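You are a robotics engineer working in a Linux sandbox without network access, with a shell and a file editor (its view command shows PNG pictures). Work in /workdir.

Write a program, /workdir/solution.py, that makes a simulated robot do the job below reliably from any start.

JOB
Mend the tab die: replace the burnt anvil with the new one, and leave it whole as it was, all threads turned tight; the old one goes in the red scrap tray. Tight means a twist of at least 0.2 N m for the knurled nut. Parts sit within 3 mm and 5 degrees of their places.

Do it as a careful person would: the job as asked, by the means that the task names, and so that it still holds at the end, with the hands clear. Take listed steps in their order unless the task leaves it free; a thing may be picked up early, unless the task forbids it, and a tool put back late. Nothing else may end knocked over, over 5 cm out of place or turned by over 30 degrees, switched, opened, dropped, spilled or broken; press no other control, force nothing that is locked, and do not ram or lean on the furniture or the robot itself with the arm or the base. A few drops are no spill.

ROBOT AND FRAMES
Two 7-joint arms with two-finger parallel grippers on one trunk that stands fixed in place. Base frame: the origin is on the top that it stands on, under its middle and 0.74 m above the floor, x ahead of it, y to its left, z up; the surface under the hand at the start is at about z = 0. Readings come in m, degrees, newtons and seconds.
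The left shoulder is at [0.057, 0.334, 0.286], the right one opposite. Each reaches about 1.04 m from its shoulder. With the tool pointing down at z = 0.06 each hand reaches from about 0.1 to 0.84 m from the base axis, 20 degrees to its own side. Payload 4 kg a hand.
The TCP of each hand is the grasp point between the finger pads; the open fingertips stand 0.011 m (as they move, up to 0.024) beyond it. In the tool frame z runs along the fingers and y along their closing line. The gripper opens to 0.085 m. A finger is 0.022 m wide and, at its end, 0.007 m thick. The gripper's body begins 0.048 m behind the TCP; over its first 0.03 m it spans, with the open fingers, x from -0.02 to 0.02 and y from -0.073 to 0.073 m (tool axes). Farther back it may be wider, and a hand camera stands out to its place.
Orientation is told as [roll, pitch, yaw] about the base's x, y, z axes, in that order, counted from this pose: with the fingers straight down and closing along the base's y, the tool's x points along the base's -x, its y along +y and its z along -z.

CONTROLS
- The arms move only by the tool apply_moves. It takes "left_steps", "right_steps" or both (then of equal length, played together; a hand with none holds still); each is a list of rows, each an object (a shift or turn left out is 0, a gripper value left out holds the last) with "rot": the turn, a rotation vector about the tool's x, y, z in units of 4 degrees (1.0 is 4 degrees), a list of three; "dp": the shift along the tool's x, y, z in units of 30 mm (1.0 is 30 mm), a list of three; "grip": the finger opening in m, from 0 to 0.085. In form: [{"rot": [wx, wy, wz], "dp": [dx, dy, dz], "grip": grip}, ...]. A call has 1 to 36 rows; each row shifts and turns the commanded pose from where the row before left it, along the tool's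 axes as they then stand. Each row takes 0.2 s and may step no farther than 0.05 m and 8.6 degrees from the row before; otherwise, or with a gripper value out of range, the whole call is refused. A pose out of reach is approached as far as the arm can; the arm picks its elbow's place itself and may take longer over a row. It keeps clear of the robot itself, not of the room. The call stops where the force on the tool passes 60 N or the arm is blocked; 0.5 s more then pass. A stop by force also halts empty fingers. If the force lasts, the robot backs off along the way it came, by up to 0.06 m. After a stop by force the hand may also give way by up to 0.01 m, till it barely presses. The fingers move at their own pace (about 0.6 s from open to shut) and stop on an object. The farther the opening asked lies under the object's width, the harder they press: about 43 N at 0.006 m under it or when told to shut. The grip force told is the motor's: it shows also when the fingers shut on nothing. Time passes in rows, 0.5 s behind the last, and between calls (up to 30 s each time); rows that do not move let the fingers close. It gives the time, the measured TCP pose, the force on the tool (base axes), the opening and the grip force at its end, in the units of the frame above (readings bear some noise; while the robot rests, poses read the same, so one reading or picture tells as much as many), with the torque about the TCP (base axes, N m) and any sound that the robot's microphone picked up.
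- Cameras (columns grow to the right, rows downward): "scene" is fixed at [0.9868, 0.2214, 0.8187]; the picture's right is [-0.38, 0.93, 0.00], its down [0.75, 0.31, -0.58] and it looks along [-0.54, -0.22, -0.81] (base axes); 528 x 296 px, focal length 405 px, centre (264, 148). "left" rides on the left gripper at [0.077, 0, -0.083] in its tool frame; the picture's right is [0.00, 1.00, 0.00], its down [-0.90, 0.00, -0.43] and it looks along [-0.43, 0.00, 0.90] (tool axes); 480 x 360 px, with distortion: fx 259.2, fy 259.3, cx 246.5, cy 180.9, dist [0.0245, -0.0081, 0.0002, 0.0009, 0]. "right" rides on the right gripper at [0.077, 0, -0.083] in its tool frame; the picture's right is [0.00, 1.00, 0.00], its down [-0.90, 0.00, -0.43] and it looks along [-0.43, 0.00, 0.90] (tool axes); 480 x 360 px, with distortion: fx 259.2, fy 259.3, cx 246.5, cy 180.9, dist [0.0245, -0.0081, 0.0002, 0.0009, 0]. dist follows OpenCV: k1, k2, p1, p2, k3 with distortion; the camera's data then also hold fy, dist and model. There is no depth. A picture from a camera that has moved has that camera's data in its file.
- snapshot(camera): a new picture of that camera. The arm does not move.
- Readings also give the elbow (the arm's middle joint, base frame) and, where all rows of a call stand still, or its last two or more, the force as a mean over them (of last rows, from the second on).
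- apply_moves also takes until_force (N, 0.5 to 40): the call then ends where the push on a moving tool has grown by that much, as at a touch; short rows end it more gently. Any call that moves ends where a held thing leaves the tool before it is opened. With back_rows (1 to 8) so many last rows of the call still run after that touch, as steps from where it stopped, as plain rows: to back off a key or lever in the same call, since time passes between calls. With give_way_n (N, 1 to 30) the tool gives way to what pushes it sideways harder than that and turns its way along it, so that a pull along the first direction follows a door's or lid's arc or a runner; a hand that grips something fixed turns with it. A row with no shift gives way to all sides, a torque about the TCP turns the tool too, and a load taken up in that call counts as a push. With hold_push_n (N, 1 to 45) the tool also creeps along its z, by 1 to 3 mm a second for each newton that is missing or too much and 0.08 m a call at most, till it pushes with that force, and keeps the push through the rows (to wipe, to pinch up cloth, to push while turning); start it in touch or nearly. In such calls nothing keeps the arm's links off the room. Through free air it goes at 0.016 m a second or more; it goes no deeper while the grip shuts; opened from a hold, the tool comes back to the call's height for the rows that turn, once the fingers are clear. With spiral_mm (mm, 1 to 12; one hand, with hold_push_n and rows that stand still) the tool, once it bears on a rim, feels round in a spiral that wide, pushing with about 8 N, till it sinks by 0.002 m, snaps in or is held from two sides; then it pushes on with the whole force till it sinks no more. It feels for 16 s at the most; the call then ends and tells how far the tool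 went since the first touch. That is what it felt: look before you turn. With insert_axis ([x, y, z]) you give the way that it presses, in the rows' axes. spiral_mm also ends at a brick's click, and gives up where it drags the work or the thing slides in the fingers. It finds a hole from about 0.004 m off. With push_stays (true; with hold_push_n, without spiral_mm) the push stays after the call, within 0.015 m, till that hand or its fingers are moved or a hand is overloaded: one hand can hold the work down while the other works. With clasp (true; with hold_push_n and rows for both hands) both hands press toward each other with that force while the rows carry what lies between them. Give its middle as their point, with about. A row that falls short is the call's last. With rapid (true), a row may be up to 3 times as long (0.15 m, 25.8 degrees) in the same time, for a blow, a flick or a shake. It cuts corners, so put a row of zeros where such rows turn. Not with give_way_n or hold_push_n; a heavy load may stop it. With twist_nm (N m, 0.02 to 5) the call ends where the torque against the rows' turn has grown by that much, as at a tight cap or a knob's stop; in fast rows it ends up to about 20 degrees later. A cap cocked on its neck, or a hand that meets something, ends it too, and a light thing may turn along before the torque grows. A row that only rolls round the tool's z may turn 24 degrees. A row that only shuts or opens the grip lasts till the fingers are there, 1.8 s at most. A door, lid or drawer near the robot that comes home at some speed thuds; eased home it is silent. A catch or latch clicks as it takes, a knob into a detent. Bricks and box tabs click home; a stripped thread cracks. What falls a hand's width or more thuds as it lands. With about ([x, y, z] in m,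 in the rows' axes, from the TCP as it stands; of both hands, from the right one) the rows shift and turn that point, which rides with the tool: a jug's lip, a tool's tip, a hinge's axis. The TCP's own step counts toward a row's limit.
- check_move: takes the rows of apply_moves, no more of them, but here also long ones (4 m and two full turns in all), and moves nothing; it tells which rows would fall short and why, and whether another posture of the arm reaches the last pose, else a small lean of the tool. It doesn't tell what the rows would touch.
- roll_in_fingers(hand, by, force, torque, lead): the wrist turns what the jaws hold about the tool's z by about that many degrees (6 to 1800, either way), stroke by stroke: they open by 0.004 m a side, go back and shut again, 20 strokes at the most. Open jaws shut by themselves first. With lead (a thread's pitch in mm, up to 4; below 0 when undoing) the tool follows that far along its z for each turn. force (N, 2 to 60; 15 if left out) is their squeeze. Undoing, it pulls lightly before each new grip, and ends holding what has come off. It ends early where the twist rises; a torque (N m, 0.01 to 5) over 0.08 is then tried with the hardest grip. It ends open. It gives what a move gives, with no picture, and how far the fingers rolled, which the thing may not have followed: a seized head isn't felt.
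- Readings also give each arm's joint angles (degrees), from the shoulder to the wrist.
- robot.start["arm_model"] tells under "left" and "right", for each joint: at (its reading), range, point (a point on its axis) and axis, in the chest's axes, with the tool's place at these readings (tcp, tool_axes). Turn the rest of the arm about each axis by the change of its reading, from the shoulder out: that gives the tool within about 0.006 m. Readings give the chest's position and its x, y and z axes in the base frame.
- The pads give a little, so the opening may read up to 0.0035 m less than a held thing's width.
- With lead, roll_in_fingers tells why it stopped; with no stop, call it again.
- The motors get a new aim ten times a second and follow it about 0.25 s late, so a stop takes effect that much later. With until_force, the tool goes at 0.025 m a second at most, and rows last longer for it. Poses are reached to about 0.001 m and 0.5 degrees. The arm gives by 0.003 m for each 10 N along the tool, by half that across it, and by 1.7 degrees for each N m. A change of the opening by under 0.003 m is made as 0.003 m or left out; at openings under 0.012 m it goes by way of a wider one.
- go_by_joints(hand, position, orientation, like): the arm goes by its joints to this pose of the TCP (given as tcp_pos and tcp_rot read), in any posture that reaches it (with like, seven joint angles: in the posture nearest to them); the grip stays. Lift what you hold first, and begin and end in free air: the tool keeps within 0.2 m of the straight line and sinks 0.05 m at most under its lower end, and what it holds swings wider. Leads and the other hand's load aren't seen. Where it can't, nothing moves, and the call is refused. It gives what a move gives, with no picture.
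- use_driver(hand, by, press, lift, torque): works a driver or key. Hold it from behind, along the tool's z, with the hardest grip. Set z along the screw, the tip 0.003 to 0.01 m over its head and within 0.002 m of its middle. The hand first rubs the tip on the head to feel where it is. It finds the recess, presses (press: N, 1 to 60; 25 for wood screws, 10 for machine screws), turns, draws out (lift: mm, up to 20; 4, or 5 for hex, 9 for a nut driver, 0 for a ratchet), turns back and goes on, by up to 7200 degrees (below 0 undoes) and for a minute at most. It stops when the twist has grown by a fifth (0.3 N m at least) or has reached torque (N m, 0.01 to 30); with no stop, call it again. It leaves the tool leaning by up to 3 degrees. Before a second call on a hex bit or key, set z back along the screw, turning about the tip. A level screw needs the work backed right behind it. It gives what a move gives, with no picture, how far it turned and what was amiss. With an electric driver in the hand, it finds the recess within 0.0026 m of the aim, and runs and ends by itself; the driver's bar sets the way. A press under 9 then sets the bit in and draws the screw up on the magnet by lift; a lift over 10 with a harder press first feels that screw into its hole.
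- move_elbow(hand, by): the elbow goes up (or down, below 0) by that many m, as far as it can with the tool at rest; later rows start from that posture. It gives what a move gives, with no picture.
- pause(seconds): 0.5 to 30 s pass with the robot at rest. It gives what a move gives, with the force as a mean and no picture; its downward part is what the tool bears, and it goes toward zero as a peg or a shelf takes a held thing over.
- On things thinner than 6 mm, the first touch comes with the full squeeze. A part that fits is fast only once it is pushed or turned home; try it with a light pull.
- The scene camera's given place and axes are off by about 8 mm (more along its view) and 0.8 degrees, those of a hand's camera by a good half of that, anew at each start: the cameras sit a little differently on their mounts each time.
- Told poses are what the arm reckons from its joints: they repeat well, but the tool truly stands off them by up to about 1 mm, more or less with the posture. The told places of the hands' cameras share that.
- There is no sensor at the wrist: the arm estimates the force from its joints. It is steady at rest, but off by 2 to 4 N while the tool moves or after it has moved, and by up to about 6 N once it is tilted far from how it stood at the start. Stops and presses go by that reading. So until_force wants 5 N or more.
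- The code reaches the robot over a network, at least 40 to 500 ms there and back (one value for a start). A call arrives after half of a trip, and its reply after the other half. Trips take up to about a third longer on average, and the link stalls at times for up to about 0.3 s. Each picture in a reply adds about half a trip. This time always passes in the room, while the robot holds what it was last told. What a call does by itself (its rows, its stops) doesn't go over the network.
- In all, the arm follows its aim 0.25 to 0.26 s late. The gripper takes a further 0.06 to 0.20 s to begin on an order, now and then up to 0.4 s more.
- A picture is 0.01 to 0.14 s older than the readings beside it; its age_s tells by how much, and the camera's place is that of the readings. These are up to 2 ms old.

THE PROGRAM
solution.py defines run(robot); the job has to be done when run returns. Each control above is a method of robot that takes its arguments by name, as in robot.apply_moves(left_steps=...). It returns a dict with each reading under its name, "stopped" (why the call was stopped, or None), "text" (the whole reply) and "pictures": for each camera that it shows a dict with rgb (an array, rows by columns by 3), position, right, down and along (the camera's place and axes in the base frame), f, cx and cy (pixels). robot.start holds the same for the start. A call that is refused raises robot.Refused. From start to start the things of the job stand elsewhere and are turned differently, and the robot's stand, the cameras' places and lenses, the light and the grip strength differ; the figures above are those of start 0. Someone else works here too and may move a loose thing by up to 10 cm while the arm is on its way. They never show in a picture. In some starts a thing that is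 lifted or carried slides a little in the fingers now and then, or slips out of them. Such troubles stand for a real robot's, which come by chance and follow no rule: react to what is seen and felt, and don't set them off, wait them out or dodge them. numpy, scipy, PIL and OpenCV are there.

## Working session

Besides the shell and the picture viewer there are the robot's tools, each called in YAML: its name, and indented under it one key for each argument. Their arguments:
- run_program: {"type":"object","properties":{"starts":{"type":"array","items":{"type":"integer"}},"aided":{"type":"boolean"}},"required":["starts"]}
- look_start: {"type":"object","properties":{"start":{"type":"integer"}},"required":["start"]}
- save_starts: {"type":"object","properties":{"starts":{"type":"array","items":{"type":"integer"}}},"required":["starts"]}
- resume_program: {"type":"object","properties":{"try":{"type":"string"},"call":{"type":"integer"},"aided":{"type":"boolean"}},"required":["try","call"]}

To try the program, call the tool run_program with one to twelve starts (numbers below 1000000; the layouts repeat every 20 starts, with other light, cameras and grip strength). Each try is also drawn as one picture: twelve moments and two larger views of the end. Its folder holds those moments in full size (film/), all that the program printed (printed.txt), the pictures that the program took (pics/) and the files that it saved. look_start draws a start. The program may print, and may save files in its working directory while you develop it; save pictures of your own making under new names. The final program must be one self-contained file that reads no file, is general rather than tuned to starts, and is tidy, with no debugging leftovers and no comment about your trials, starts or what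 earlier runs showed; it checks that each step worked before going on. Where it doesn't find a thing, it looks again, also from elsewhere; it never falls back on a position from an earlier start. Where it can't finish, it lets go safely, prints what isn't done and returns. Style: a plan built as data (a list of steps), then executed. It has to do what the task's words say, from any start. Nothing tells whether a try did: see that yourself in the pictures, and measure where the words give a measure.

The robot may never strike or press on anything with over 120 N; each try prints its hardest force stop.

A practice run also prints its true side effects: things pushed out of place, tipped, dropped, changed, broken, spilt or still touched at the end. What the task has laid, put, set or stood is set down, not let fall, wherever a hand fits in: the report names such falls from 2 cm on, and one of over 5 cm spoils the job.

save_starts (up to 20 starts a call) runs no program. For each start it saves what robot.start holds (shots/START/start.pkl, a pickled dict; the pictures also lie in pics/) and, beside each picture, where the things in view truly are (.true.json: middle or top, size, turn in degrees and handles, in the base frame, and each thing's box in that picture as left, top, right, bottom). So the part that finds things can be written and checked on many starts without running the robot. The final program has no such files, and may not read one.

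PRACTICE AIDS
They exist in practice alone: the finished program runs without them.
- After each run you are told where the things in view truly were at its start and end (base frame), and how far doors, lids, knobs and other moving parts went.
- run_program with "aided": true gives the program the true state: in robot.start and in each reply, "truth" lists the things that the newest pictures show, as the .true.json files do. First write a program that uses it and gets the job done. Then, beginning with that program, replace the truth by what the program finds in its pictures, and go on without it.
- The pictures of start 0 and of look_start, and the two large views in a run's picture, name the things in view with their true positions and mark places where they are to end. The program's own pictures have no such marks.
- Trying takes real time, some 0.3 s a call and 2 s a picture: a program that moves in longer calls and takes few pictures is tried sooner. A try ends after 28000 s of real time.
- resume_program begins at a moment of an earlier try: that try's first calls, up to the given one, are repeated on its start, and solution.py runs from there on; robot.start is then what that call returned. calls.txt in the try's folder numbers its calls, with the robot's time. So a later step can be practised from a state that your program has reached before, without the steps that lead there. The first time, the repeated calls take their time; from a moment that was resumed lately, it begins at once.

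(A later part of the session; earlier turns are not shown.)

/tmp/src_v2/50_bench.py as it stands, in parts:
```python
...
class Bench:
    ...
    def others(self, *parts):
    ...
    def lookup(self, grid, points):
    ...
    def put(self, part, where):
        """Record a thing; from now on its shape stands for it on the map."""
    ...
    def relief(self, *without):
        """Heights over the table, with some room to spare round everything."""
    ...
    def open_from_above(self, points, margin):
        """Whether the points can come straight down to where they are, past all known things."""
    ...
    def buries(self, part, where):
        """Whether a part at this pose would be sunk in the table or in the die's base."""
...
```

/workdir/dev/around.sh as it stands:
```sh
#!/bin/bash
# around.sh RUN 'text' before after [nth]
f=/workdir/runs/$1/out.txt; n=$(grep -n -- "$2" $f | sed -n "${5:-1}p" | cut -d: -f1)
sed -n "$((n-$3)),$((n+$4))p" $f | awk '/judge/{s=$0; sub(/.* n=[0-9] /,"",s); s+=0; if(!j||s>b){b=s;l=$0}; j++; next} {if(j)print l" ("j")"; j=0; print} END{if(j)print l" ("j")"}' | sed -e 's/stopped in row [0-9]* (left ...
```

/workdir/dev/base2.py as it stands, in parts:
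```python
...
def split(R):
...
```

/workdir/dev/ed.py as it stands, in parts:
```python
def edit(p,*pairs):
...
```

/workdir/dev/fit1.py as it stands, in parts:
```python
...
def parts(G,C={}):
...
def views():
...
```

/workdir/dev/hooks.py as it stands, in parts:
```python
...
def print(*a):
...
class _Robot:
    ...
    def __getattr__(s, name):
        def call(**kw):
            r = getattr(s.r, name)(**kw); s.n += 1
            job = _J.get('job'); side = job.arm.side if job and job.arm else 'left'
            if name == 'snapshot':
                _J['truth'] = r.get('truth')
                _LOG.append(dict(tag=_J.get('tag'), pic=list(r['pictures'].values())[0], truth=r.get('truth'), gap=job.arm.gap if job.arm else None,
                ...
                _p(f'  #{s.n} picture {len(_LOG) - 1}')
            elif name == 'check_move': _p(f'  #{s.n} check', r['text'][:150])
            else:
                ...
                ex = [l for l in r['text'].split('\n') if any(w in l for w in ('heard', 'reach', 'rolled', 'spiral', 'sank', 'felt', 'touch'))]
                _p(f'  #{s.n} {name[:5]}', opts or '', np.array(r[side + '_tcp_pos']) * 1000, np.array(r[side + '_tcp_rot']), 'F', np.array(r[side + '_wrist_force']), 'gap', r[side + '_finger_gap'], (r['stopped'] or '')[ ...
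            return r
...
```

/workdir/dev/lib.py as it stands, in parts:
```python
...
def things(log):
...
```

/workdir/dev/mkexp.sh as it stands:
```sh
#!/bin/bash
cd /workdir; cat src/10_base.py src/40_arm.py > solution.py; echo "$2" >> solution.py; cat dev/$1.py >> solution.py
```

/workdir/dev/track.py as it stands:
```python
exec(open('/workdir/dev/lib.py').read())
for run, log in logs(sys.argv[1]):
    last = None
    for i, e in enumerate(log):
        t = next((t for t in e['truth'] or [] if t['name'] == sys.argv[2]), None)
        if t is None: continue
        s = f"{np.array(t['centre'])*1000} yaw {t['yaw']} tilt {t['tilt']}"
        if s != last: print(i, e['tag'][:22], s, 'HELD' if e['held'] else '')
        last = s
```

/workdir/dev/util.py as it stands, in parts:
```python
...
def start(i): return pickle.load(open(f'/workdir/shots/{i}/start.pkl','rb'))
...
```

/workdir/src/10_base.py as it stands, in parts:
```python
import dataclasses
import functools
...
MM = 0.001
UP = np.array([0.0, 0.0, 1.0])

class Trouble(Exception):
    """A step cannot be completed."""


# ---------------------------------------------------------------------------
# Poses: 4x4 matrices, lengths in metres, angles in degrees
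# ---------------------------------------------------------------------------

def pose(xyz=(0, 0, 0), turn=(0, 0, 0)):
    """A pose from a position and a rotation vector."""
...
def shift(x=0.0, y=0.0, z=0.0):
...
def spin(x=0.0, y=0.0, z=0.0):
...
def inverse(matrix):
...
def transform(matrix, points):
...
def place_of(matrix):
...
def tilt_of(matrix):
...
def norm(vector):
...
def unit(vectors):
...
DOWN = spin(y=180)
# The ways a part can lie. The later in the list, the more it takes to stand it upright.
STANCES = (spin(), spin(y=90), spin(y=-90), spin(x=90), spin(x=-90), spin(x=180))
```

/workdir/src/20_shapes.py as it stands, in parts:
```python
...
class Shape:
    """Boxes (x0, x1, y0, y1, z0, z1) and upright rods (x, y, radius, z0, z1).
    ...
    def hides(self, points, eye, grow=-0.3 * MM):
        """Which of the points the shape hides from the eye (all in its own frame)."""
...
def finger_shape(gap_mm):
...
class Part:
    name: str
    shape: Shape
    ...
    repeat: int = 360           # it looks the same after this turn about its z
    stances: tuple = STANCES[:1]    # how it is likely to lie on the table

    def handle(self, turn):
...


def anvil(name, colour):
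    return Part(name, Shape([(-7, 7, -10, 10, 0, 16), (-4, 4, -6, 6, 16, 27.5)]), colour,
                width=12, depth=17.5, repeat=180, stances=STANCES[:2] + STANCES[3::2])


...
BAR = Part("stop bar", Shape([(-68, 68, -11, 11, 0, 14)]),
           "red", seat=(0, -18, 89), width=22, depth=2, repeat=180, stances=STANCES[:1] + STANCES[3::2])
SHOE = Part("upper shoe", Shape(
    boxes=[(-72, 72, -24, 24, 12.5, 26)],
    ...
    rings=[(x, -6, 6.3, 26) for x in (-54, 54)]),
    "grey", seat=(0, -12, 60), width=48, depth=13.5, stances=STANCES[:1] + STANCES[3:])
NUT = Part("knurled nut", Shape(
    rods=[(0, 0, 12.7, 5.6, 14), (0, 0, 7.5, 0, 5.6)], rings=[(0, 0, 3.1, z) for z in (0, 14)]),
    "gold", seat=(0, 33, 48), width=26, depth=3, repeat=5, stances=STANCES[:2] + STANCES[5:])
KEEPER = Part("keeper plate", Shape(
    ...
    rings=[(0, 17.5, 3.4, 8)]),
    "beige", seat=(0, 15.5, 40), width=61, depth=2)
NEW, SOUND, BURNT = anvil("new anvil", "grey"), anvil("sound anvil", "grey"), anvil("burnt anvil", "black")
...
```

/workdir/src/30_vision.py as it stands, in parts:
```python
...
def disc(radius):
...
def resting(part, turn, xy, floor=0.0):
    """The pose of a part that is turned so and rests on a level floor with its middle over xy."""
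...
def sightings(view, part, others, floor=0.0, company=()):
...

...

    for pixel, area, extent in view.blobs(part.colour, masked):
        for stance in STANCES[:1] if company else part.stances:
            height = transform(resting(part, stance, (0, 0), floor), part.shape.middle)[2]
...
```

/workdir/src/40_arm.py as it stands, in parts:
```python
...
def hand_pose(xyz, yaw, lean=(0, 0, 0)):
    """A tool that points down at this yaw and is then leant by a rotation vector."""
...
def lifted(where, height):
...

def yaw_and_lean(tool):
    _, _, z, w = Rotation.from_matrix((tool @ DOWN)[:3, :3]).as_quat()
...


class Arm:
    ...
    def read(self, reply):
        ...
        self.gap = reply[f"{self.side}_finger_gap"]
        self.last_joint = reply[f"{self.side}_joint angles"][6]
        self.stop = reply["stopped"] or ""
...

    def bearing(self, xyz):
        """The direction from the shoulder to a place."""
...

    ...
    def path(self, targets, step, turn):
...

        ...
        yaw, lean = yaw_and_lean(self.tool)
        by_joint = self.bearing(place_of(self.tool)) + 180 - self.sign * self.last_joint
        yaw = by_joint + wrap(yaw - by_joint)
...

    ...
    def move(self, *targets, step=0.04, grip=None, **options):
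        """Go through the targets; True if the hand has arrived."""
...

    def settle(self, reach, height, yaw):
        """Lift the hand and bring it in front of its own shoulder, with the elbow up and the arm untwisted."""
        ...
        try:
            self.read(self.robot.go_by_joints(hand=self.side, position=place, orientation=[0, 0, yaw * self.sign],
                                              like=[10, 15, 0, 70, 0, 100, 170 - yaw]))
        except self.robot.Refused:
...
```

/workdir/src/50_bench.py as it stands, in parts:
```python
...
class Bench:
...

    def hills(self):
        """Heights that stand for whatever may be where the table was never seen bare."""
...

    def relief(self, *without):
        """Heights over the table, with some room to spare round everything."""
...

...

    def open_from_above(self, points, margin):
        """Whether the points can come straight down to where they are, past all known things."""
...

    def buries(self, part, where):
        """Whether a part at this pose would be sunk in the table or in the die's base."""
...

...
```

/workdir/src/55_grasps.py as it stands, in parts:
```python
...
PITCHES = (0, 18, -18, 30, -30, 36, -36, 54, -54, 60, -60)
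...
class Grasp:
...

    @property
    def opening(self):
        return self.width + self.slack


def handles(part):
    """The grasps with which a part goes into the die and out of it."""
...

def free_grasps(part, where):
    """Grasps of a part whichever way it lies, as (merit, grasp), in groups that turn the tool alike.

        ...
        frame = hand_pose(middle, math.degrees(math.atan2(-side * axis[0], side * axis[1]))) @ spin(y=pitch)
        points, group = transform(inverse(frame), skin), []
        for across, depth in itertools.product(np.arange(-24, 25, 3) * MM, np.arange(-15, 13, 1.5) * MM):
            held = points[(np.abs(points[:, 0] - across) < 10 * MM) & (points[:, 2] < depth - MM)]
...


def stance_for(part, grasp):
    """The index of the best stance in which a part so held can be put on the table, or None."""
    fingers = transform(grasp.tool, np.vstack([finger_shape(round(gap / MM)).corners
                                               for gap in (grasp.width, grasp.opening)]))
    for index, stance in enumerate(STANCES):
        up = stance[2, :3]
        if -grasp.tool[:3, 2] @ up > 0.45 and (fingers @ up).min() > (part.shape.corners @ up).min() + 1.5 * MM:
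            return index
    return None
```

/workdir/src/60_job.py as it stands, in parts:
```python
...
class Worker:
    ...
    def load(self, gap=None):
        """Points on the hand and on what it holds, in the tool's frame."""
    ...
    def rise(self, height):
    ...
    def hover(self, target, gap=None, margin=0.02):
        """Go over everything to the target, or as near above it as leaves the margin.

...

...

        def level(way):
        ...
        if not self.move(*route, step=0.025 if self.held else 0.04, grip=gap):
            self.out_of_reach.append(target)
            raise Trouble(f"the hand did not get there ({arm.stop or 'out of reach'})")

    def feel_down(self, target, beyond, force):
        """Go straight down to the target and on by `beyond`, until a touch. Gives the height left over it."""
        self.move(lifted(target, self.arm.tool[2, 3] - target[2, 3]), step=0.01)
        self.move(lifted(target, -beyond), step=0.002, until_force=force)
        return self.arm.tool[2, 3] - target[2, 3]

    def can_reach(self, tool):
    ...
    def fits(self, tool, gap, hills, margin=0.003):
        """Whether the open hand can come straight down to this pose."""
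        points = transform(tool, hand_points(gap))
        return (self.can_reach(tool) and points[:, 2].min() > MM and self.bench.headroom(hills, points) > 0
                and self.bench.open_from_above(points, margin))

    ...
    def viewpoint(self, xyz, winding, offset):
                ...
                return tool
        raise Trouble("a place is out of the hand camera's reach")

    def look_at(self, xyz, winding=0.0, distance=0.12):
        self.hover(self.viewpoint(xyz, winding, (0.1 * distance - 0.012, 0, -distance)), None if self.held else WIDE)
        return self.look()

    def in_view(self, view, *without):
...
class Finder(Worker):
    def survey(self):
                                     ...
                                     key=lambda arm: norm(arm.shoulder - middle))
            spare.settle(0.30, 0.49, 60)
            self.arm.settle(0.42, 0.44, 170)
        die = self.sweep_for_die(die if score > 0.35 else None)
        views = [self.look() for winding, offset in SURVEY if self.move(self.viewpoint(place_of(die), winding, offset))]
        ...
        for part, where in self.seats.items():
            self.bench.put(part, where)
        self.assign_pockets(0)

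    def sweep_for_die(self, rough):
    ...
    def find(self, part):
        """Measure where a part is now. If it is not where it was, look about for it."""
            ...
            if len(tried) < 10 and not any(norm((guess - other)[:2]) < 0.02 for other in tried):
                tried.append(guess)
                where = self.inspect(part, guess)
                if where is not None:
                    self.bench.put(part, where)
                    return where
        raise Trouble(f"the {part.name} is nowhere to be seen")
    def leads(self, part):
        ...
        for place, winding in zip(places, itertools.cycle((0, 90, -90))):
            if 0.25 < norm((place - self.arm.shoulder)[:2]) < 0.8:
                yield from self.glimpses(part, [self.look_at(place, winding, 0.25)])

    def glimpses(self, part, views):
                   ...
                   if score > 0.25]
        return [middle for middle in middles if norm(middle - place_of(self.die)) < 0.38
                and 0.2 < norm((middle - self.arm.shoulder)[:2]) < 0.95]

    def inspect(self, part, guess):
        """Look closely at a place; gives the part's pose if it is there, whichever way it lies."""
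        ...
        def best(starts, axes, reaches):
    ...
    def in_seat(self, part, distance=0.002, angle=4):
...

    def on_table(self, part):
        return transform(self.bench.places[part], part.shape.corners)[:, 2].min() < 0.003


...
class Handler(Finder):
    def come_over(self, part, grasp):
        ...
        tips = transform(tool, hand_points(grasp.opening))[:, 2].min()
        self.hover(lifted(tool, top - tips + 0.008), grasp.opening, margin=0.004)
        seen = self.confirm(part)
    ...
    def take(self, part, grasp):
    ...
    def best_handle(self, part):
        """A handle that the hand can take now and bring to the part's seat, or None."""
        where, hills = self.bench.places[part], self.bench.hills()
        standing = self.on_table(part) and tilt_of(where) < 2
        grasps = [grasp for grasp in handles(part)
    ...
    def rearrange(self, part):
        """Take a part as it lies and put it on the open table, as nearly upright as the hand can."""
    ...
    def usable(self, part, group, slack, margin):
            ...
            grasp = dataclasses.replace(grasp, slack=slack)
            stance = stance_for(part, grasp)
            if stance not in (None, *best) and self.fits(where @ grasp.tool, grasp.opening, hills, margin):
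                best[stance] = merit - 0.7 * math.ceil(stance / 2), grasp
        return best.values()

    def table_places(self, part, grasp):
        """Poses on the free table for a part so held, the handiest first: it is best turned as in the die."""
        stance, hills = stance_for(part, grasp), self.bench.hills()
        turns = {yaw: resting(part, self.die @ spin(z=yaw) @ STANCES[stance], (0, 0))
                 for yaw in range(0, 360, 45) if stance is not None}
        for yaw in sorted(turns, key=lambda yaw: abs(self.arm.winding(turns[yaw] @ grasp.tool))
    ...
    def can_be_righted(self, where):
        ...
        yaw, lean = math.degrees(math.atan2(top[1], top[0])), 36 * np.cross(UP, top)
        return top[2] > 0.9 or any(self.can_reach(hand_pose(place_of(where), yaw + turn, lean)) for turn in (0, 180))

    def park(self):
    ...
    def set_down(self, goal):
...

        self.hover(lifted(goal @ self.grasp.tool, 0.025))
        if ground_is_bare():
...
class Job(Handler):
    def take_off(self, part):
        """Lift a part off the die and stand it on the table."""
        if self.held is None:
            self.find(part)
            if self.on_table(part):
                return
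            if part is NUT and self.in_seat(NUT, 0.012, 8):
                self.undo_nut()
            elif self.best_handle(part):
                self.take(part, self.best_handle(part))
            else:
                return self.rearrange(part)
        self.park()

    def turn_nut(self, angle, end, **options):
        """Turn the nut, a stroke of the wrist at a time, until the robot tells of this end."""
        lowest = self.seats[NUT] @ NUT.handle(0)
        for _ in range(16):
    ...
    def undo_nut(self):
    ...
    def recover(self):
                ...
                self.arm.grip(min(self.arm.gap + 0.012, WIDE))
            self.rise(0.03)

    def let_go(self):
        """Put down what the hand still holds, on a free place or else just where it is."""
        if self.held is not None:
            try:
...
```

```bash
cd /workdir && python - <<'E'
import pickle,glob
s=pickle.load(open(sorted(glob.glob('shots/*/start.pkl'))[0],'rb'))
print(s['arm_model']['left']['range'], s['arm_model']['right']['range'])
E
for s in 8 13 14 15 16 17 18; do echo == $s; grep -E 'PRINT|DROP ' runs/023_start$s/out.txt | cut -c1-140 | head -8; done; ls runs/023_start14; tail -5 runs/023_start14/calls.txt | cut -c1-250
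```

```text
[[-175.0, 175.0], [-126.0, 126.0], [-175.0, 175.0], [2.0, 145.0], [-175.0, 175.0], [-117.0, 117.0], [-175.0, 175.0]] [[-175.0, 175.0], [-126.0, 126.0], [-175.0, 175.0], [2.0, 145.0], [-175.0, 175.0], [-117.0, 117.0], [-175.0, 175.0]]
== 8
DROP tumble upper shoe [372.3 475.3  68.4] 55
PRINT take off the upper shoe: the upper shoe slipped out of the fingers
DROP tumble upper shoe [372.3 445.3 292.6] 81
PRINT put back the upper shoe: the upper shoe slipped out of the fingers
PRINT put back the upper shoe: the hand did not get there (stopped in row 16 (left hand): the force on the tool passed its limit at 65 N (th
PRINT put back the upper shoe: the upper shoe is nowhere to be seen
PRINT put back the upper shoe: the upper shoe is nowhere to be seen
PRINT put back the upper shoe: the upper shoe is nowhere to be seen
== 13
DROP die stop bar [532.1 400.4 144.9] 0
PRINT take off the stop bar: the stop bar slipped out of the fingers
PRINT put back the upper shoe: the upper shoe does not go into its seat
PRINT put back the upper shoe: the upper shoe does not go into its seat
PRINT put back the upper shoe: the upper shoe does not go into its seat
PRINT put back the upper shoe: the upper shoe does not go into its seat
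PRINT put back the upper shoe: the upper shoe does not go into its seat
PRINT put back the upper shoe: the upper shoe does not go into its seat
== 14
DROP tumble stop bar [549.9 190.4  82.7] 77
PRINT take off the stop bar: the stop bar slipped out of the fingers
DROP tumble knurled nut [475.4 145.6 114.4] 83
PRINT turn the knurled nut tight: the knurled nut slipped out of the fingers
PRINT turn the knurled nut tight: the hand did not get there (out of reach)
PRINT turn the knurled nut tight: the hand did not get there (out of reach)
PRINT turn the knurled nut tight: the hand did not get there (out of reach)
PRINT turn the knurled nut tight: the hand did not get there (out of reach)
== 15
DROP tumble upper shoe [435.1  85.7  82.1] 63
PRINT take off the upper shoe: the upper shoe slipped out of the fingers
PRINT put the burnt anvil in the scrap tray: the burnt anvil slipped out of the fingers
DROP tumble upper shoe [ 554.  -124.    83.5] 78
PRINT put back the upper shoe: the upper shoe slipped out of the fingers
PRINT put back the upper shoe: the upper shoe is no longer where it was
PRINT put back the upper shoe: the upper shoe is no longer where it was
PRINT put back the upper shoe: the upper shoe is no longer where it was
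== 16
PRINT take off the upper shoe: the upper shoe slipped out of the fingers
PRINT take off the upper shoe: the hand did not get there (out of reach)
PRINT take off the upper shoe: the hand did not get there (out of reach)
PRINT take off the upper shoe: the hand did not get there (out of reach)
PRINT take off the upper shoe: the hand did not get there (out of reach)
PRINT take off the upper shoe: the upper shoe is nowhere to be seen
PRINT take off the upper shoe: the upper shoe is nowhere to be seen
PRINT Not done: take off the upper shoe; undo the knurled nut; take off the keeper plate; tell the burnt anvil from the sound one; put the b
== 17
DROP die upper shoe [475.4  36.6 140.2] 0
PRINT take off the upper shoe: the upper shoe slipped out of the fingers
PRINT undo the knurled nut: the fingers met something beside the knurled nut
PRINT undo the knurled nut: the knurled nut is no longer where it was
PRINT undo the knurled nut: the knurled nut is no longer where it was
PRINT undo the knurled nut: the knurled nut is no longer where it was
PRINT undo the knurled nut: the hand finds no way to the knurled nut
PRINT undo the knurled nut: the hand finds no way to the knurled nut
== 18
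DROP tumble stop bar [551.2 240.7 225.3] 0
PRINT take off the stop bar: the stop bar slipped out of the fingers
PRINT put the burnt anvil in the scrap tray: the burnt anvil slipped out of the fingers
PRINT put the burnt anvil in the scrap tray: the hand did not get there (out of reach)
PRINT put the burnt anvil in the scrap tray: the hand did not get there (out of reach)
PRINT put the burnt anvil in the scrap tray: the hand did not get there (out of reach)
PRINT put the burnt anvil in the scrap tray: the hand did not get there (out of reach)
DROP tumble stop bar [550.3 239.9 225.7] 0
calls.txt
film
film.png
log.pkl
out.txt
pics
printed.txt
relief.png
solution.py
267 699.6 s apply_moves
268 703.5 s apply_moves
269 704.7 s apply_moves
270 706.7 s apply_moves
271 710.3 s apply_moves
```

View /workdir/start0/pics/000_scene.png

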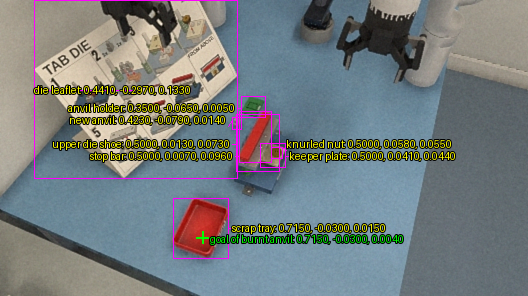

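```bash
cd /workdir && W=200 dev/around.sh 023_start14 'did not get there' 32 12; python - <<'E'
import glob,json
for f in sorted(glob.glob('/workdir/shots/*/pics/000_scene.true.json'), key=lambda f:int(f.split('/')[3]))[:20]:
    T=json.load(open(f)); T=T if isinstance(T,list) else T.get('things',T)
    d={t['name']:t for t in T}
    print(f.split('/')[3], *[f"{n[:9]} {d[n].get('centre',[0,0])[0]*1000:.0f},{d[n].get('centre',[0,0])[1]*1000:.0f} y{d[n].get('yaw',0):.0f}|" for n in ('stop bar','die leaflet','scrap tray','new anvil','anvil holder') if n in d], [n for n in d if n not in ('stop bar','die leaflet','scrap tray','new anvil','anvil holder','upper die shoe','knurled nut','keeper plate','anvil','burnt anvil')])
E
```

```text
 #231 [489.5 160.1 132.4] [ -0.2 0.2 158.2] F [-0.4 -1. 0.5] 0.0851 
 #232 picture 61
 judge knurled nut xyZ n=1 0.64 moved 1.9 0.6 err [ 0.6 0.4 -0.3] yaw -89.3 tilt 90.0/90 (1)
 #233 check every row is in reach
 #234 [475.6 161.7 57.1] [ 0.1 -29.9 0.7] F [-0.1 0.4 2. ] 0.042 
 #235 picture 62
 judge knurled nut xyZ n=1 0.74 moved 1.0 1.1 err [ 1.5 -0. -0.3] yaw 89.6 tilt 90.0/90 (1)
 #236 [476.4 160.8 57. ] [ 0.1 -29.9 0.7] F [-0.3 0.6 1.3] 0.042 
 #237 {'until_force': 10} [476.7 161.4 26. ] [ 0.1 -29.9 0.7] F [-0.5 -1. 0.2] 0.042 
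 FEEL left 0.0
 #238 [476.4 160.9 26.3] [ 0.2 -30.2 0.7] F [0.6 0.3 0.3] 0.0252 
 #239 [476.1 160.9 45.6] [ 0.2 -30.2 0.7] F [ 0.1 -0.4 0.2] 0.0252 
 #240 [400.6 100. 49.9] [ 0.1 60. 90.1] F [0.8 0.6 1.4] 0.0252 
 #241 picture 63
 GRASP knurled nut slide [-0. 0. 0.6] [ 0. 0. -0.] err [ 0.1 0.1 -0.4] yaw 46.0 tilt 0.1/1
 #242 [399.6 99.5 49.9] [ 0.1 60. 90.1] F [0.9 0.9 0.6] 0.0252 
 #243 {'until_force': 8} [400.1 99.2 23.7] [ 0.1 59.9 90.1] F [-0.1 -0.4 -0.5] 0.0252 TOUCH
 FEEL left -1.1
 #244 [400.1 99.1 23.7] [ 0.1 59.9 90.1] F [-0.2 -0.7 -0.6] 0.0412 
 #245 [399.5 99. 58.5] [ 0. 59.9 90.1] F [ 1.7 -0.8 1.5] 0.0412 
 #246 [399.8 85.6 130.4] [ 0. 0.3 143.6] F [-0.2 -1.6 0.6] 0.0851 
 #247 picture 64
 judge knurled nut xyZ n=1 0.89 moved 0.6 15.4 err [0.5 1.2 0. ] yaw 30.8 tilt 0.0/0 (1)
 #248 [399.8 85.9 43. ] [ 0. 0. 149.8] F [ 1.1 -1.1 -1.2] 0.042 
 #249 picture 65
 judge knurled nut xyZ n=1 0.75 moved 0.4 23.6 err [0.8 1. 0. ] yaw 54.4 tilt 0.0/0 (1)
 #250 [400.5 84.9 43. ] [ 0. 0. 149.8] F [-0.7 -1.5 -0.7] 0.042 
 #251 {'until_force': 10} [400.8 85.4 26.7] [ 0. 0. 149.8] F [-1.2 0.4 0.5] 0.042 
 FEEL left 0.0
 #252 [400.9 85.3 26.8] [ 0. 0. 149.8] F [-1.2 0.5 0.6] 0.0252 
 #253 [401. 85.3 46.8] [ 0. 0.1 149.8] F [-0.2 0.4 -0.6] 0.0252 
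 #254 [469.8 72.6 103.7] [ -0.2 0.1 -156.8] F [-1.1 -0.1 -1.6] 0.0252 OOR: row 13 (row 13: joint 6, 7 at its end (1 is at the shoulder); short by 0.01 m and 7.0 degrees)
PRINT turn the knurled nut tight: the hand did not get there (out of reach)
 #255 [469.5 72.7 133.4] [ -0.2 0.1 -156.8] F [-1. 0.5 -1.3] 0.0252 
 #256 [469.4 72.7 133.2] [ -0.2 0.1 -156.8] F [-0.9 0.6 -1.2] 0.0252 OOR: row 1 (row 1: joint 6, 7 at its end (1 is at the shoulder); short by 0.011 m and 8.0 degrees)
PRINT turn the knurled nut tight: the hand did not get there (out of reach)
 #257 [469.5 73.6 164.1] [ -0.2 0.1 -156.8] F [-1.6 0.4 0.2] 0.0252 
 #258 [469.5 73.6 163.9] [ -0.2 0.1 -156.8] F [-1.5 0.4 0.2] 0.0252 OOR: row 1 (row 1: joint 6, 7 at its end (1 is at the shoulder); short by 0.013 m and 8.0 degrees)
PRINT turn the knurled nut tight: the hand did not get there (out of reach)
 #259 [468.4 75.2 192.8] [ 0.2 0.2 -157.3] F [-0.4 0.5 -0.8] 0.0252 
 #260 [468.4 75.2 192.8] [ 0.2 0.2 -157.3] F [-0.3 0.5 -0.8] 0.0252 OOR: row 1 (row 1: joint 6, 7 at its end (1 is at the shoulder); short by 0.016 m and 8.0 degrees)
PRINT turn the knurled nut tight: the hand did not get there (out of reach)
 #261 [467.7 77.1 215.6] [ 0.3 0.2 -157.8] F [ 1.1 -0.4 -1.2] 0.0252 OOR: row 4 (row 4: joint 6, 7 at its end (1 is at the shoulder); short by 0.008 m and 0.0 degrees)
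 #262 [468.5 77.9 214.2] [ 0.8 0.2 -157.3] F [-1.1 -1.1 -0.2] 0.0252 OOR: row 1 (row 1: joint 6, 7 at its end (1 is at the shoulder); short by 0.017 m and 8.0 degrees)
PRINT turn the knurled nut tight: the hand did not get there (out of reach)
0 stop bar 500,7 y180| die leafl 441,-297 y165| scrap tra 715,-30 y-177| new anvil 423,-79 y-96| anvil hol 350,-65 y180| ['red scrap tray']
1 stop bar 500,57 y180| die leafl 592,-294 y179| new anvil 587,3 y86| anvil hol 350,-15 y180| ['red scrap tray']
2 stop bar 455,323 y-135| die leafl 691,107 y-150| new anvil 480,451 y-115| anvil hol 400,166 y-135| ['red scrap tray']
3 stop bar 550,57 y180| die leafl 524,-276 y174| new anvil 474,-117 y171| anvil hol 400,-15 y180| ['red scrap tray']
4 stop bar 500,7 y180| die leafl 510,-277 y179| scrap tra 715,-30 y-177| new anvil 420,-92 y163| anvil hol 467,-128 y168| ['red scrap tray']
5 stop bar 600,57 y180| die leafl 540,-252 y-175| scrap tra 575,-53 y161| new anvil 435,42 y-172| anvil hol 450,-15 y180| ['red scrap tray']
6 stop bar 500,7 y180| die leafl 540,-299 y174| scrap tra 715,-30 y-177| new anvil 503,-114 y77| anvil hol 350,-65 y180| ['red scrap tray']
7 stop bar 600,57 y180| die leafl 641,-211 y-179| new anvil 537,209 y-6| anvil hol 450,-15 y180| ['red scrap tray']
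8 stop bar 384,252 y-135| die leafl 582,-1 y-119| scrap tra 562,378 y-132| new anvil 468,262 y-96| anvil hol 329,95 y-135| ['red scrap tray', 'yellow plug', 'black plug', 'red plug', 'blue plug']
9 stop bar 349,217 y-135| die leafl 529,-70 y-143| scrap tra 527,343 y-132| new anvil 418,131 y145| anvil hol 293,60 y-135| ['red scrap tray', 'yellow plug', 'black plug']
10 stop bar 600,7 y180| die leafl 506,-271 y177| new anvil 713,61 y-27| anvil hol 450,-65 y180| ['red scrap tray']
11 stop bar 600,57 y180| die leafl 551,-233 y-163| new anvil 569,234 y-105| anvil hol 450,-15 y180| ['red scrap tray']
12 stop bar 500,7 y180| die leafl 407,-267 y-176| scrap tra 537,-79 y-170| new anvil 413,-51 y-46| anvil hol 350,-65 y180| ['red scrap tray']
13 stop bar 490,358 y-135| scrap tra 668,484 y-132| new anvil 519,304 y6| anvil hol 435,201 y-135| ['red scrap tray']
14 stop bar 550,7 y180| die leafl 638,-211 y-179| scrap tra 765,-30 y-177| new anvil 430,149 y-94| anvil hol 400,-65 y180| ['red scrap tray']
15 stop bar 600,7 y180| die leafl 613,-325 y-178| new anvil 573,-71 y-10| anvil hol 450,-65 y180| ['red scrap tray']
16 stop bar 550,7 y180| die leafl 598,-332 y-173| new anvil 450,-146 y-9| anvil hol 400,-65 y180| ['red scrap tray']
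17 stop bar 500,7 y180| die leafl 531,-347 y179| scrap tra 501,134 y165| new anvil 428,-167 y-157| anvil hol 350,-65 y180| ['red scrap tray']
18 stop bar 550,57 y180| die leafl 448,-240 y177| scrap tra 765,20 y-177| new anvil 598,-16 y39| anvil hol 400,-15 y180| ['red scrap tray']
19 stop bar 600,7 y180| die leafl 682,-266 y170| scrap tra 604,151 y-40| new anvil 464,24 y-138| anvil hol 450,-65 y180| ['red scrap tray']
```

```bash
cd /workdir && python dev/pics.py 3 0.9 023_start16:16,17,18 023_start15:72,73,74 023_start8:71,72,73
```

```text
(no output)
```

View /workdir/v/a.png

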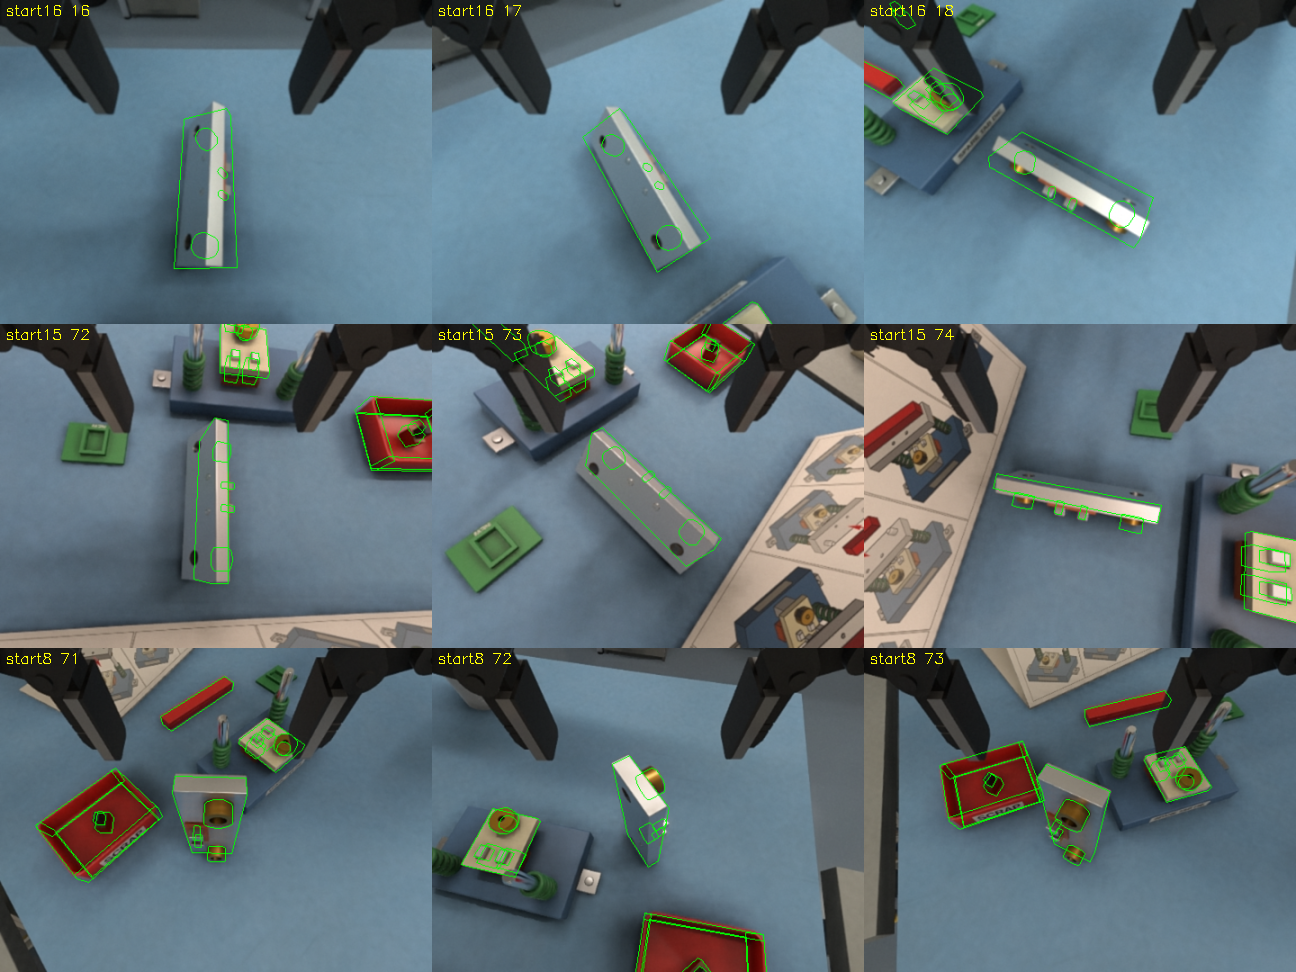

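```bash
cd /workdir && python dev/track.py 023_start18 'stop bar'; python dev/track.py 023_start14 'stop bar'; python dev/pics.py 3 0.9 023_start18:108,109,110 023_start14:11,12,13
```

```text
0 find the die [550.  57.  96.] yaw 180.0 tilt 0 
13 take off the stop bar [550. 239.   7.] yaw 88.0 tilt 0 
98 press the stop bar hom [551. 239.   7.] yaw 91.0 tilt 0 
102 press the stop bar hom [370. 180.  93.] yaw -165.0 tilt 90 HELD
103 press the stop bar hom [370. 181.  68.] yaw -89.0 tilt 90 
105 press the stop bar hom [701. 166.  33.] yaw 90.0 tilt 179 HELD
106 press the stop bar hom [701. 164.   7.] yaw 90.0 tilt 180 
108 press the stop bar hom [550.  56. 125.] yaw 180.0 tilt 180 HELD
109 press the stop bar hom [553.  57. 105.] yaw -180.0 tilt 180 HELD
110 press the stop bar hom [551.  57. 125.] yaw -180.0 tilt 180 HELD
111 press the stop bar hom [550.  56. 105.] yaw 179.0 tilt 180 HELD
112 press the stop bar hom [550.  56. 124.] yaw 180.0 tilt 180 HELD
113 press the stop bar hom [552.  57. 105.] yaw 180.0 tilt 180 HELD
114 press the stop bar hom [550.  57. 125.] yaw -180.0 tilt 180 HELD
115 press the stop bar hom [552.  57. 105.] yaw 180.0 tilt 180 HELD
116 press the stop bar hom [550.  57. 125.] yaw 180.0 tilt 180 HELD
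117 press the stop bar hom [552.  58. 105.] yaw 180.0 tilt 180 HELD
118 press the stop bar hom [550.  57. 125.] yaw -180.0 tilt 180 HELD
119 press the stop bar hom [552.  58. 105.] yaw 180.0 tilt 180 HELD
0 find the die [550.   7.  96.] yaw 180.0 tilt 0 
13 take off the stop bar [576. 190.   7.] yaw 89.0 tilt 0 
```

View /workdir/v/a.png

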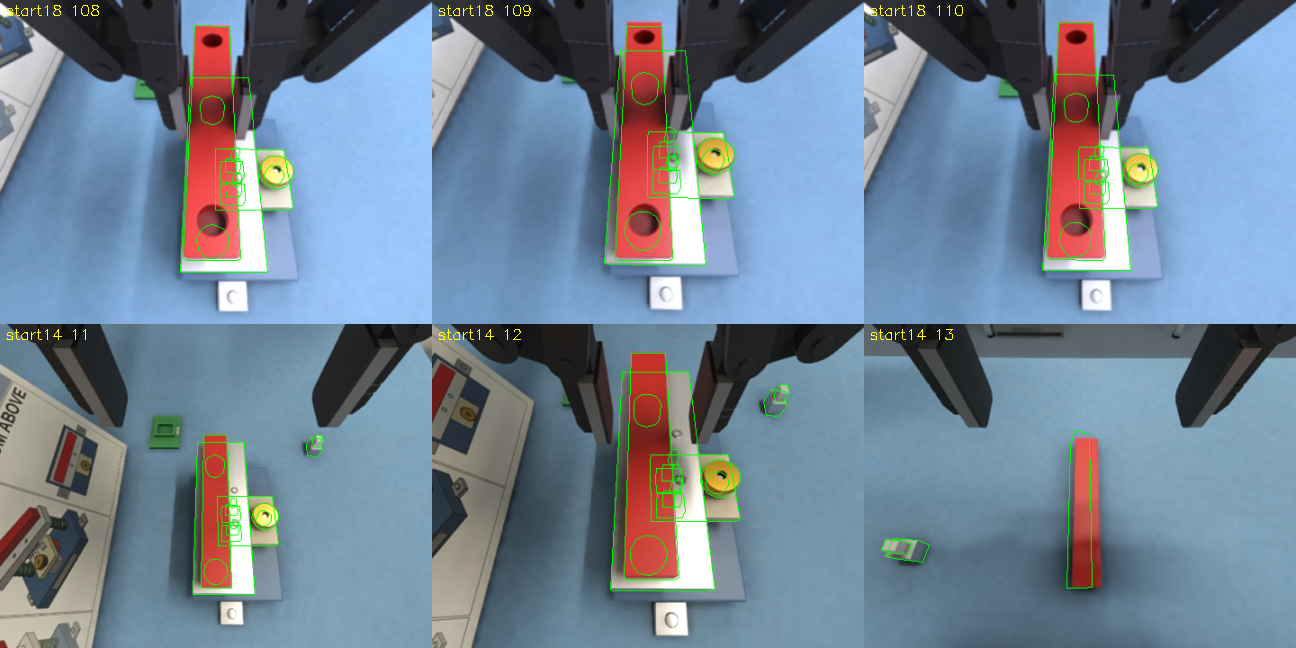

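```bash
cd /workdir && rm -rf /tmp/src_v3 && cp -r src /tmp/src_v3 && cat dev/ed.py && cat > /tmp/e1.py <<'E'
exec(open('/workdir/dev/ed.py').read())
edit('src/10_base.py',
('''class Trouble(Exception):
    """A step cannot be completed."""
''', '''class Trouble(Exception):
    """A step cannot be completed."""


class OutOfReach(Trouble):
    """The hand cannot get to a pose."""
'''),
('''# The ways a part can lie. The later in the list, the more it takes to stand it upright.
STANCES = (spin(), spin(y=90), spin(y=-90), spin(x=90), spin(x=-90), spin(x=180))
''', '''UPRIGHT, UPSIDE_DOWN = (spin(),), (spin(x=180),)
ON_END, ON_SIDE = (spin(y=90), spin(y=-90)), (spin(x=90), spin(x=-90))
'''))
edit('src/20_shapes.py',
('''    stances: tuple = STANCES[:1]    # how it is likely to lie on the table
''', '''    stances: tuple = UPRIGHT    # how it is likely to lie on the table
    tipping: float = 0          # let go at this tilt about its x, it tips upright
'''),
('stances=STANCES[:2] + STANCES[3::2])', 'stances=UPRIGHT + ON_END[:1] + ON_SIDE[:1] + UPSIDE_DOWN)'),
('''repeat=180, stances=STANCES[:1] + STANCES[3::2])
''', '''repeat=180, stances=UPRIGHT + ON_SIDE[:1], tipping=48)
SOCKETS = Part("sockets in the bar's underside", Shape(rods=[(x, 0, 6.2, 0, 0.1) for x in (-54, 54)]))
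'''),
('''depth=13.5, stances=STANCES[:1] + STANCES[3:])''', '''depth=13.5, tipping=33,
    stances=UPRIGHT + (spin(x=57.5),) + ON_SIDE + ON_END + UPSIDE_DOWN)'''),
('stances=STANCES[:2] + STANCES[5:])', 'stances=UPRIGHT + ON_END[:1] + UPSIDE_DOWN)'),
('width=61, depth=2)', 'width=61, depth=2, tipping=48)'),
)
edit('src/30_vision.py', ('STANCES[:1] if company', 'UPRIGHT if company'))
edit('src/40_arm.py',
('''def yaw_and_lean(tool):''', '''def drawn_back(tool, height):
    """The tool raised by a height along the faces of its pads: straight up if the fingers close level."""
    way = UP - tool[2, 1] * tool[:3, 1]
    return shift(*way * height / way[2]) @ tool


def yaw_and_lean(tool):'''),
('''self.last_joint = reply[f"{self.side}_joint angles"][6]''', '''self.joints = reply[f"{self.side}_joint angles"]'''),
('self.sign * self.last_joint', 'self.sign * self.joints[6]'),
('''    def bearing(self, xyz):''', '''    @property
    def twisted(self):
        """Whether the shoulder or the wrist has flipped over, which leaves the arm little range."""
        return self.joints[1] < -15 or abs(self.joints[4]) > 100 or self.joints[5] < 0

    def bearing(self, xyz):'''),
(('''    def settle(self''', '''        try:
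            self.read(self.robot.go_by'''), '''    def settle(self, reach=0.42, inward=0.05, height=0.44, yaw=170):
        """Lift the hand and bring it in front of its own shoulder, with the elbow up and the arm untwisted."""
        self.move(lifted(self.tool, height - self.tool[2, 3]))
        place = [self.shoulder[0] + reach, self.shoulder[1] - inward * self.sign, height]
'''),
)
edit('src/50_bench.py',
(('''    def hills(self):''', '''    def relief('''), '''    def unknown(self, radius):
        """The patches of at least this radius where the table was never seen bare."""
        inner = cv2.distanceTransform(1 - self.bare, cv2.DIST_L2, 3) * self.CELL > radius
        return cv2.distanceTransform(np.uint8(~inner), cv2.DIST_L2, 3) * self.CELL <= radius

    def outskirts(self):
        """How far each cell lies behind the first large unknown patch, as seen from the die."""
        middle, radius = (self.CELLS / 2,) * 2, int(0.71 * self.CELLS)
        rays = cv2.warpPolar(np.uint8(self.unknown(0.06)), (radius, 2000), middle, radius, cv2.WARP_FILL_OUTLIERS)
        depth = np.maximum.accumulate(rays, axis=1).cumsum(1).astype(np.float32) * self.CELL
        return cv2.warpPolar(depth, self.bare.shape, middle, radius, cv2.WARP_INVERSE_MAP | cv2.WARP_FILL_OUTLIERS)

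    def hills(self):
        """Heights that stand for whatever may be where the table was never seen bare."""
        depth = cv2.distanceTransform(np.uint8(self.unknown(self.CELL)), cv2.DIST_L2, 3) * self.CELL
        return cv2.dilate(np.minimum(2.5 * np.maximum(depth, self.outskirts()), 0.28), disc(2))

'''),
(('''    def open_from_above(''', '''    def buries('''), '''    def open_along(self, way, points, margin):
        """Whether the points can come from afar against this direction, past all known things."""
        for part, where in self.others():
            back = inverse(where)
            if part.shape.hides(transform(back, points), transform(back, 1000 * way), margin).any():
                return False
        return True

'''),
)
edit('src/55_grasps.py',
(('''def free_grasps(''', '''        points, group = '''), '''def closing_lines(where):
    """The ways in which the fingers may close on a part: along its axes, and along their level parts."""
    for axis in np.vstack([where[:3, :3].T, -where[:3, :3].T]):
        if abs(axis[2]) < 0.85:
            yield unit(axis * [1, 1, 0])
        if 0.15 < abs(axis[2]) < 0.72:
            yield axis


def free_grasps(part, where):
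    """Grasps of a part whichever way it lies, as (merit, grasp), in groups that turn the tool alike.

    The fingers close on two patches that face each other.
    """
    skin, middle = transform(where, part.shape.skin(1.5 * MM)), transform(where, part.shape.middle)
    skin = skin[::1 + len(skin) // 3000]
    for line, pitch in itertools.product(closing_lines(where), PITCHES):
        frame = hand_pose(middle, math.degrees(math.atan2(-line[0], line[1])))
        frame = frame @ spin(x=-math.degrees(math.asin(line[2]))) @ spin(y=pitch)
'''),
('np.arange(-24, 25, 3) * MM, np.arange(-15, 13, 1.5) * MM', 'np.arange(-30, 31, 3) * MM, np.arange(-18, 13, 1.5) * MM'),
(('''def stance_for(''', '''        up = stance'''), '''def stance_for(part, grasp):
    """The best stance in which a part so held can be put on the table, and how much is then left to do."""
    fingers = transform(grasp.tool, np.vstack([finger_shape(round(gap / MM)).corners
                                               for gap in (grasp.width, grasp.opening)]))
    tipping = spin(x=part.tipping), spin(x=-part.tipping)
    ranks = (UPRIGHT, 0), (tipping, 0.3), (ON_END, 1), (ON_SIDE, 1.5 if part.tipping else 2), (UPSIDE_DOWN, 3)
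    for stance, rest in ((stance, rest) for stances, rest in ranks for stance in stances):
'''),
('''            return index
    return None''', '''            return stance, rest
    return None, None'''),
)
edit('src/60_job.py',
('''            self.out_of_reach.append(target)
            raise Trouble(f"the hand did not get there ({arm.stop or 'out of reach'})")
''', '''            if arm.stop:
                raise Trouble(f"the hand did not get there ({arm.stop})")
            if not arm.twisted:
                self.out_of_reach.append(target)
            raise OutOfReach("the hand did not get there")
'''),
('''        """Go straight down to the target and on by `beyond`, until a touch. Gives the height left over it."""
        self.move(lifted(target, self.arm.tool[2, 3] - target[2, 3]), step=0.01)
        self.move(lifted(target, -beyond), step=0.002, until_force=force)
''', '''        """Go down to the target and on by `beyond`, until a touch. Gives the height left over it."""
        self.move(drawn_back(target, self.arm.tool[2, 3] - target[2, 3]), step=0.01)
        self.move(drawn_back(target, -beyond), step=0.002, until_force=force)
'''),
('"""Whether the open hand can come straight down to this pose."""', '"""Whether the open hand can come down to this pose."""'),
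('self.bench.open_from_above(points, margin))', 'self.bench.open_along(place_of(drawn_back(tool, 1) - tool), points[points[:, 2] < 0.16], margin))'),
('''raise Trouble("a place is out of the hand camera's reach")''', '''raise OutOfReach("a place is out of the hand camera's reach")'''),
('''distance=0.12):
        self.hover(''', '''distance=0.12):
        if self.arm.twisted and self.held is None:
            self.arm.settle()
        self.hover('''),
('''            spare.settle(0.30, 0.49, 60)
            self.arm.settle(0.42, 0.44, 170)
''', '''            spare.settle(0.26, 0, 0.47, 60)
            self.arm.settle()
'''),
('''                tried.append(guess)
                where = self.inspect(part, guess)
''', '''                tried.append(guess)
                where = None
                with contextlib.suppress(OutOfReach):
                    where = self.inspect(part, guess)
'''),
('''            if 0.25 < norm((place - self.arm.shoulder)[:2]) < 0.8:
                yield from self.glimpses(part, [self.look_at(place, winding, 0.25)])
''', '''            with contextlib.suppress(OutOfReach):
                self.look_at(place, winding, 0.25)
                yield from self.glimpses(part, self.views[-1:])
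'''),
('''        return [middle for middle in middles if norm(middle - place_of(self.die)) < 0.38
                and 0.2 < norm((middle - self.arm.shoulder)[:2]) < 0.95]
''', '''        outskirts = self.bench.outskirts()
        return [middle for middle in middles if norm(middle - place_of(self.die)) < 0.38
                and self.bench.lookup(outskirts, middle[None])[0] < 0.02]
'''),
('''    def on_table(self, part):
        return transform(self.bench.places[part], part.shape.corners)[:, 2].min() < 0.003
''', '''    def stands_on_table(self, part):
        where = self.bench.places[part]
        return tilt_of(where) < 2 and where[2, 3] < 0.003
'''),
('self.hover(lifted(tool, top - tips + 0.008)', 'self.hover(drawn_back(tool, top - tips + 0.008)'),
('''        self.bench.put(part, where)
        self.rise(0.035)
''', '''        self.bench.put(part, where)
        self.move(drawn_back(self.arm.tool, 0.035), step=0.008)
'''),
('standing = self.on_table(part) and tilt_of(where) < 2', 'standing = self.stands_on_table(part)'),
('''            stance = stance_for(part, grasp)
            if stance not in (None, *best) and self.fits(where @ grasp.tool, grasp.opening, hills, margin):
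                best[stance] = merit - 0.7 * math.ceil(stance / 2), grasp
''', '''            _, rest = stance_for(part, grasp)
            if rest not in (None, *best) and self.fits(where @ grasp.tool, grasp.opening, hills, margin):
                best[rest] = merit - 0.7 * rest, grasp
'''),
('''        stance, hills = stance_for(part, grasp), self.bench.hills()
        turns = {yaw: resting(part, self.die @ spin(z=yaw) @ STANCES[stance], (0, 0))
''', '''        (stance, _), hills = stance_for(part, grasp), self.bench.hills()
        turns = {yaw: resting(part, self.die @ spin(z=yaw) @ stance, (0, 0))
'''),
('return top[2] > 0.9 or any', 'return top[2] > 0.6 or any'),
('self.hover(lifted(goal @ self.grasp.tool, 0.025))', 'self.hover(drawn_back(goal @ self.grasp.tool, 0.025))'),
(('''        """Lift a part off the die and stand it on the table."""''', '''    def turn_nut('''), '''        """Lift a part off the die and stand it on the table."""
        for _ in range(6):
            if self.held is not None:
                self.park()
            self.find(part)
            if self.stands_on_table(part):
                return
            if part is NUT and self.in_seat(NUT, 0.012, 8):
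                self.undo_nut()
            elif self.best_handle(part):
                self.take(part, self.best_handle(part))
            else:
                self.rearrange(part)
        raise Trouble(f"the {part.name} does not come to stand on the table")

'''),
('''            self.rise(0.03)

    def let_go''', '''            self.rise(0.03)
            if self.held is not None and self.arm.twisted and self.can_reach(self.arm.tool):
                self.arm.settle()

    def let_go'''),
)
edit('src/10_base.py', ('import dataclasses', 'import contextlib\nimport dataclasses'))
edit('dev/hooks.py', ("r[side + '_finger_gap'], (r", "r[side + '_finger_gap'], 'J', *[round(r[side + '_joint angles'][j]) for j in (1, 4, 5, 6)], (r"))
E
python /tmp/e1.py && ./build.sh hooks && cat dev/t4.py && python - <<'E'
exec(open('/workdir/dev/lib.py').read())
line = unit(np.array([0.3,0.5,0.4]))
f = hand_pose((0,0,0), math.degrees(math.atan2(-line[0], line[1]))) @ spin(x=-math.degrees(math.asin(line[2])))
print(line, f[:3,1], f[:3,2], place_of(drawn_back(f,1)))
E
```

```text
def edit(p,*pairs):
    p='/workdir/'+p; s=open(p).read()
    for a,b in pairs:
        if isinstance(a,tuple):
            i=s.index(a[0]); j=s.index(a[1],i); s=s[:i]+b+s[j:]
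        else:
            assert a in s, a
            s=s.replace(a,b)
    open(p,'w').write(s)
1675 solution.py
exec(open('/workdir/dev/t3.py').read().split("if __name__")[0])
class FakeArm(Arm):
    def __init__(s):
        s.side='left'; s.sign=1; s.shoulder=np.array([0.057,0.334,0.286]); s.gap=0.085
    def can_follow(s, t): return True
def plan(run, i, part, where):
    e = next(logs(run))[1][i]
    job = Job(None); job.arm = FakeArm(); job.die = e['places']['die base']; job.bench = Bench(place_of(job.die)); job.bench.bare[:] = 1
    job.seats = dict(whole_die(job.die)); job.assign_pockets(0)
    for n, w in e['places'].items(): job.bench.put(P[n], w)
    job.bench.put(POSTS, job.die); job.bench.put(part, job.die @ where)
    def take(p, g):
        w = job.bench.places.pop(p); t = inverse(job.die) @ w @ g.tool
        print('  take width %.1f slack %.0f lean %.0f' % (g.width * 1000, g.slack * 1000, tilt_of(t @ DOWN)), 'tips in part', (transform(g.tool, [0, 0, tip_length(g.width)]) * 1000).round(), end=''); job.g = g
    def down(goal):
        print(' -> up', goal[2, :3].round(), 'lean', round(tilt_of(goal @ job.g.tool @ DOWN)), place_of(goal), '%.1f s' % (time.time() - t0)); job.bench.put(part, goal)
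    job.take = take; job.set_down = down; job.find = lambda p: None
    t0 = time.time()
    try: job.fetch(part); print(' done')
    except Trouble as t: print('  ', t)
if __name__ == '__main__':
  for part in (BAR, SHOE, NUT, BURNT):
    for st, yaw in ((3, 20), (4, 100), (5, 0), (5, 70), (1, 200)):
        print(part.name, st, yaw); plan('018_start0', 30, part, resting(part, spin(z=yaw) @ STANCES[st], (-0.13, -0.13)))
[0.42 0.71 0.57] [0.42 0.71 0.57] [ 0.29  0.49 -0.82] [-0.35 -0.59  1.  ]
```

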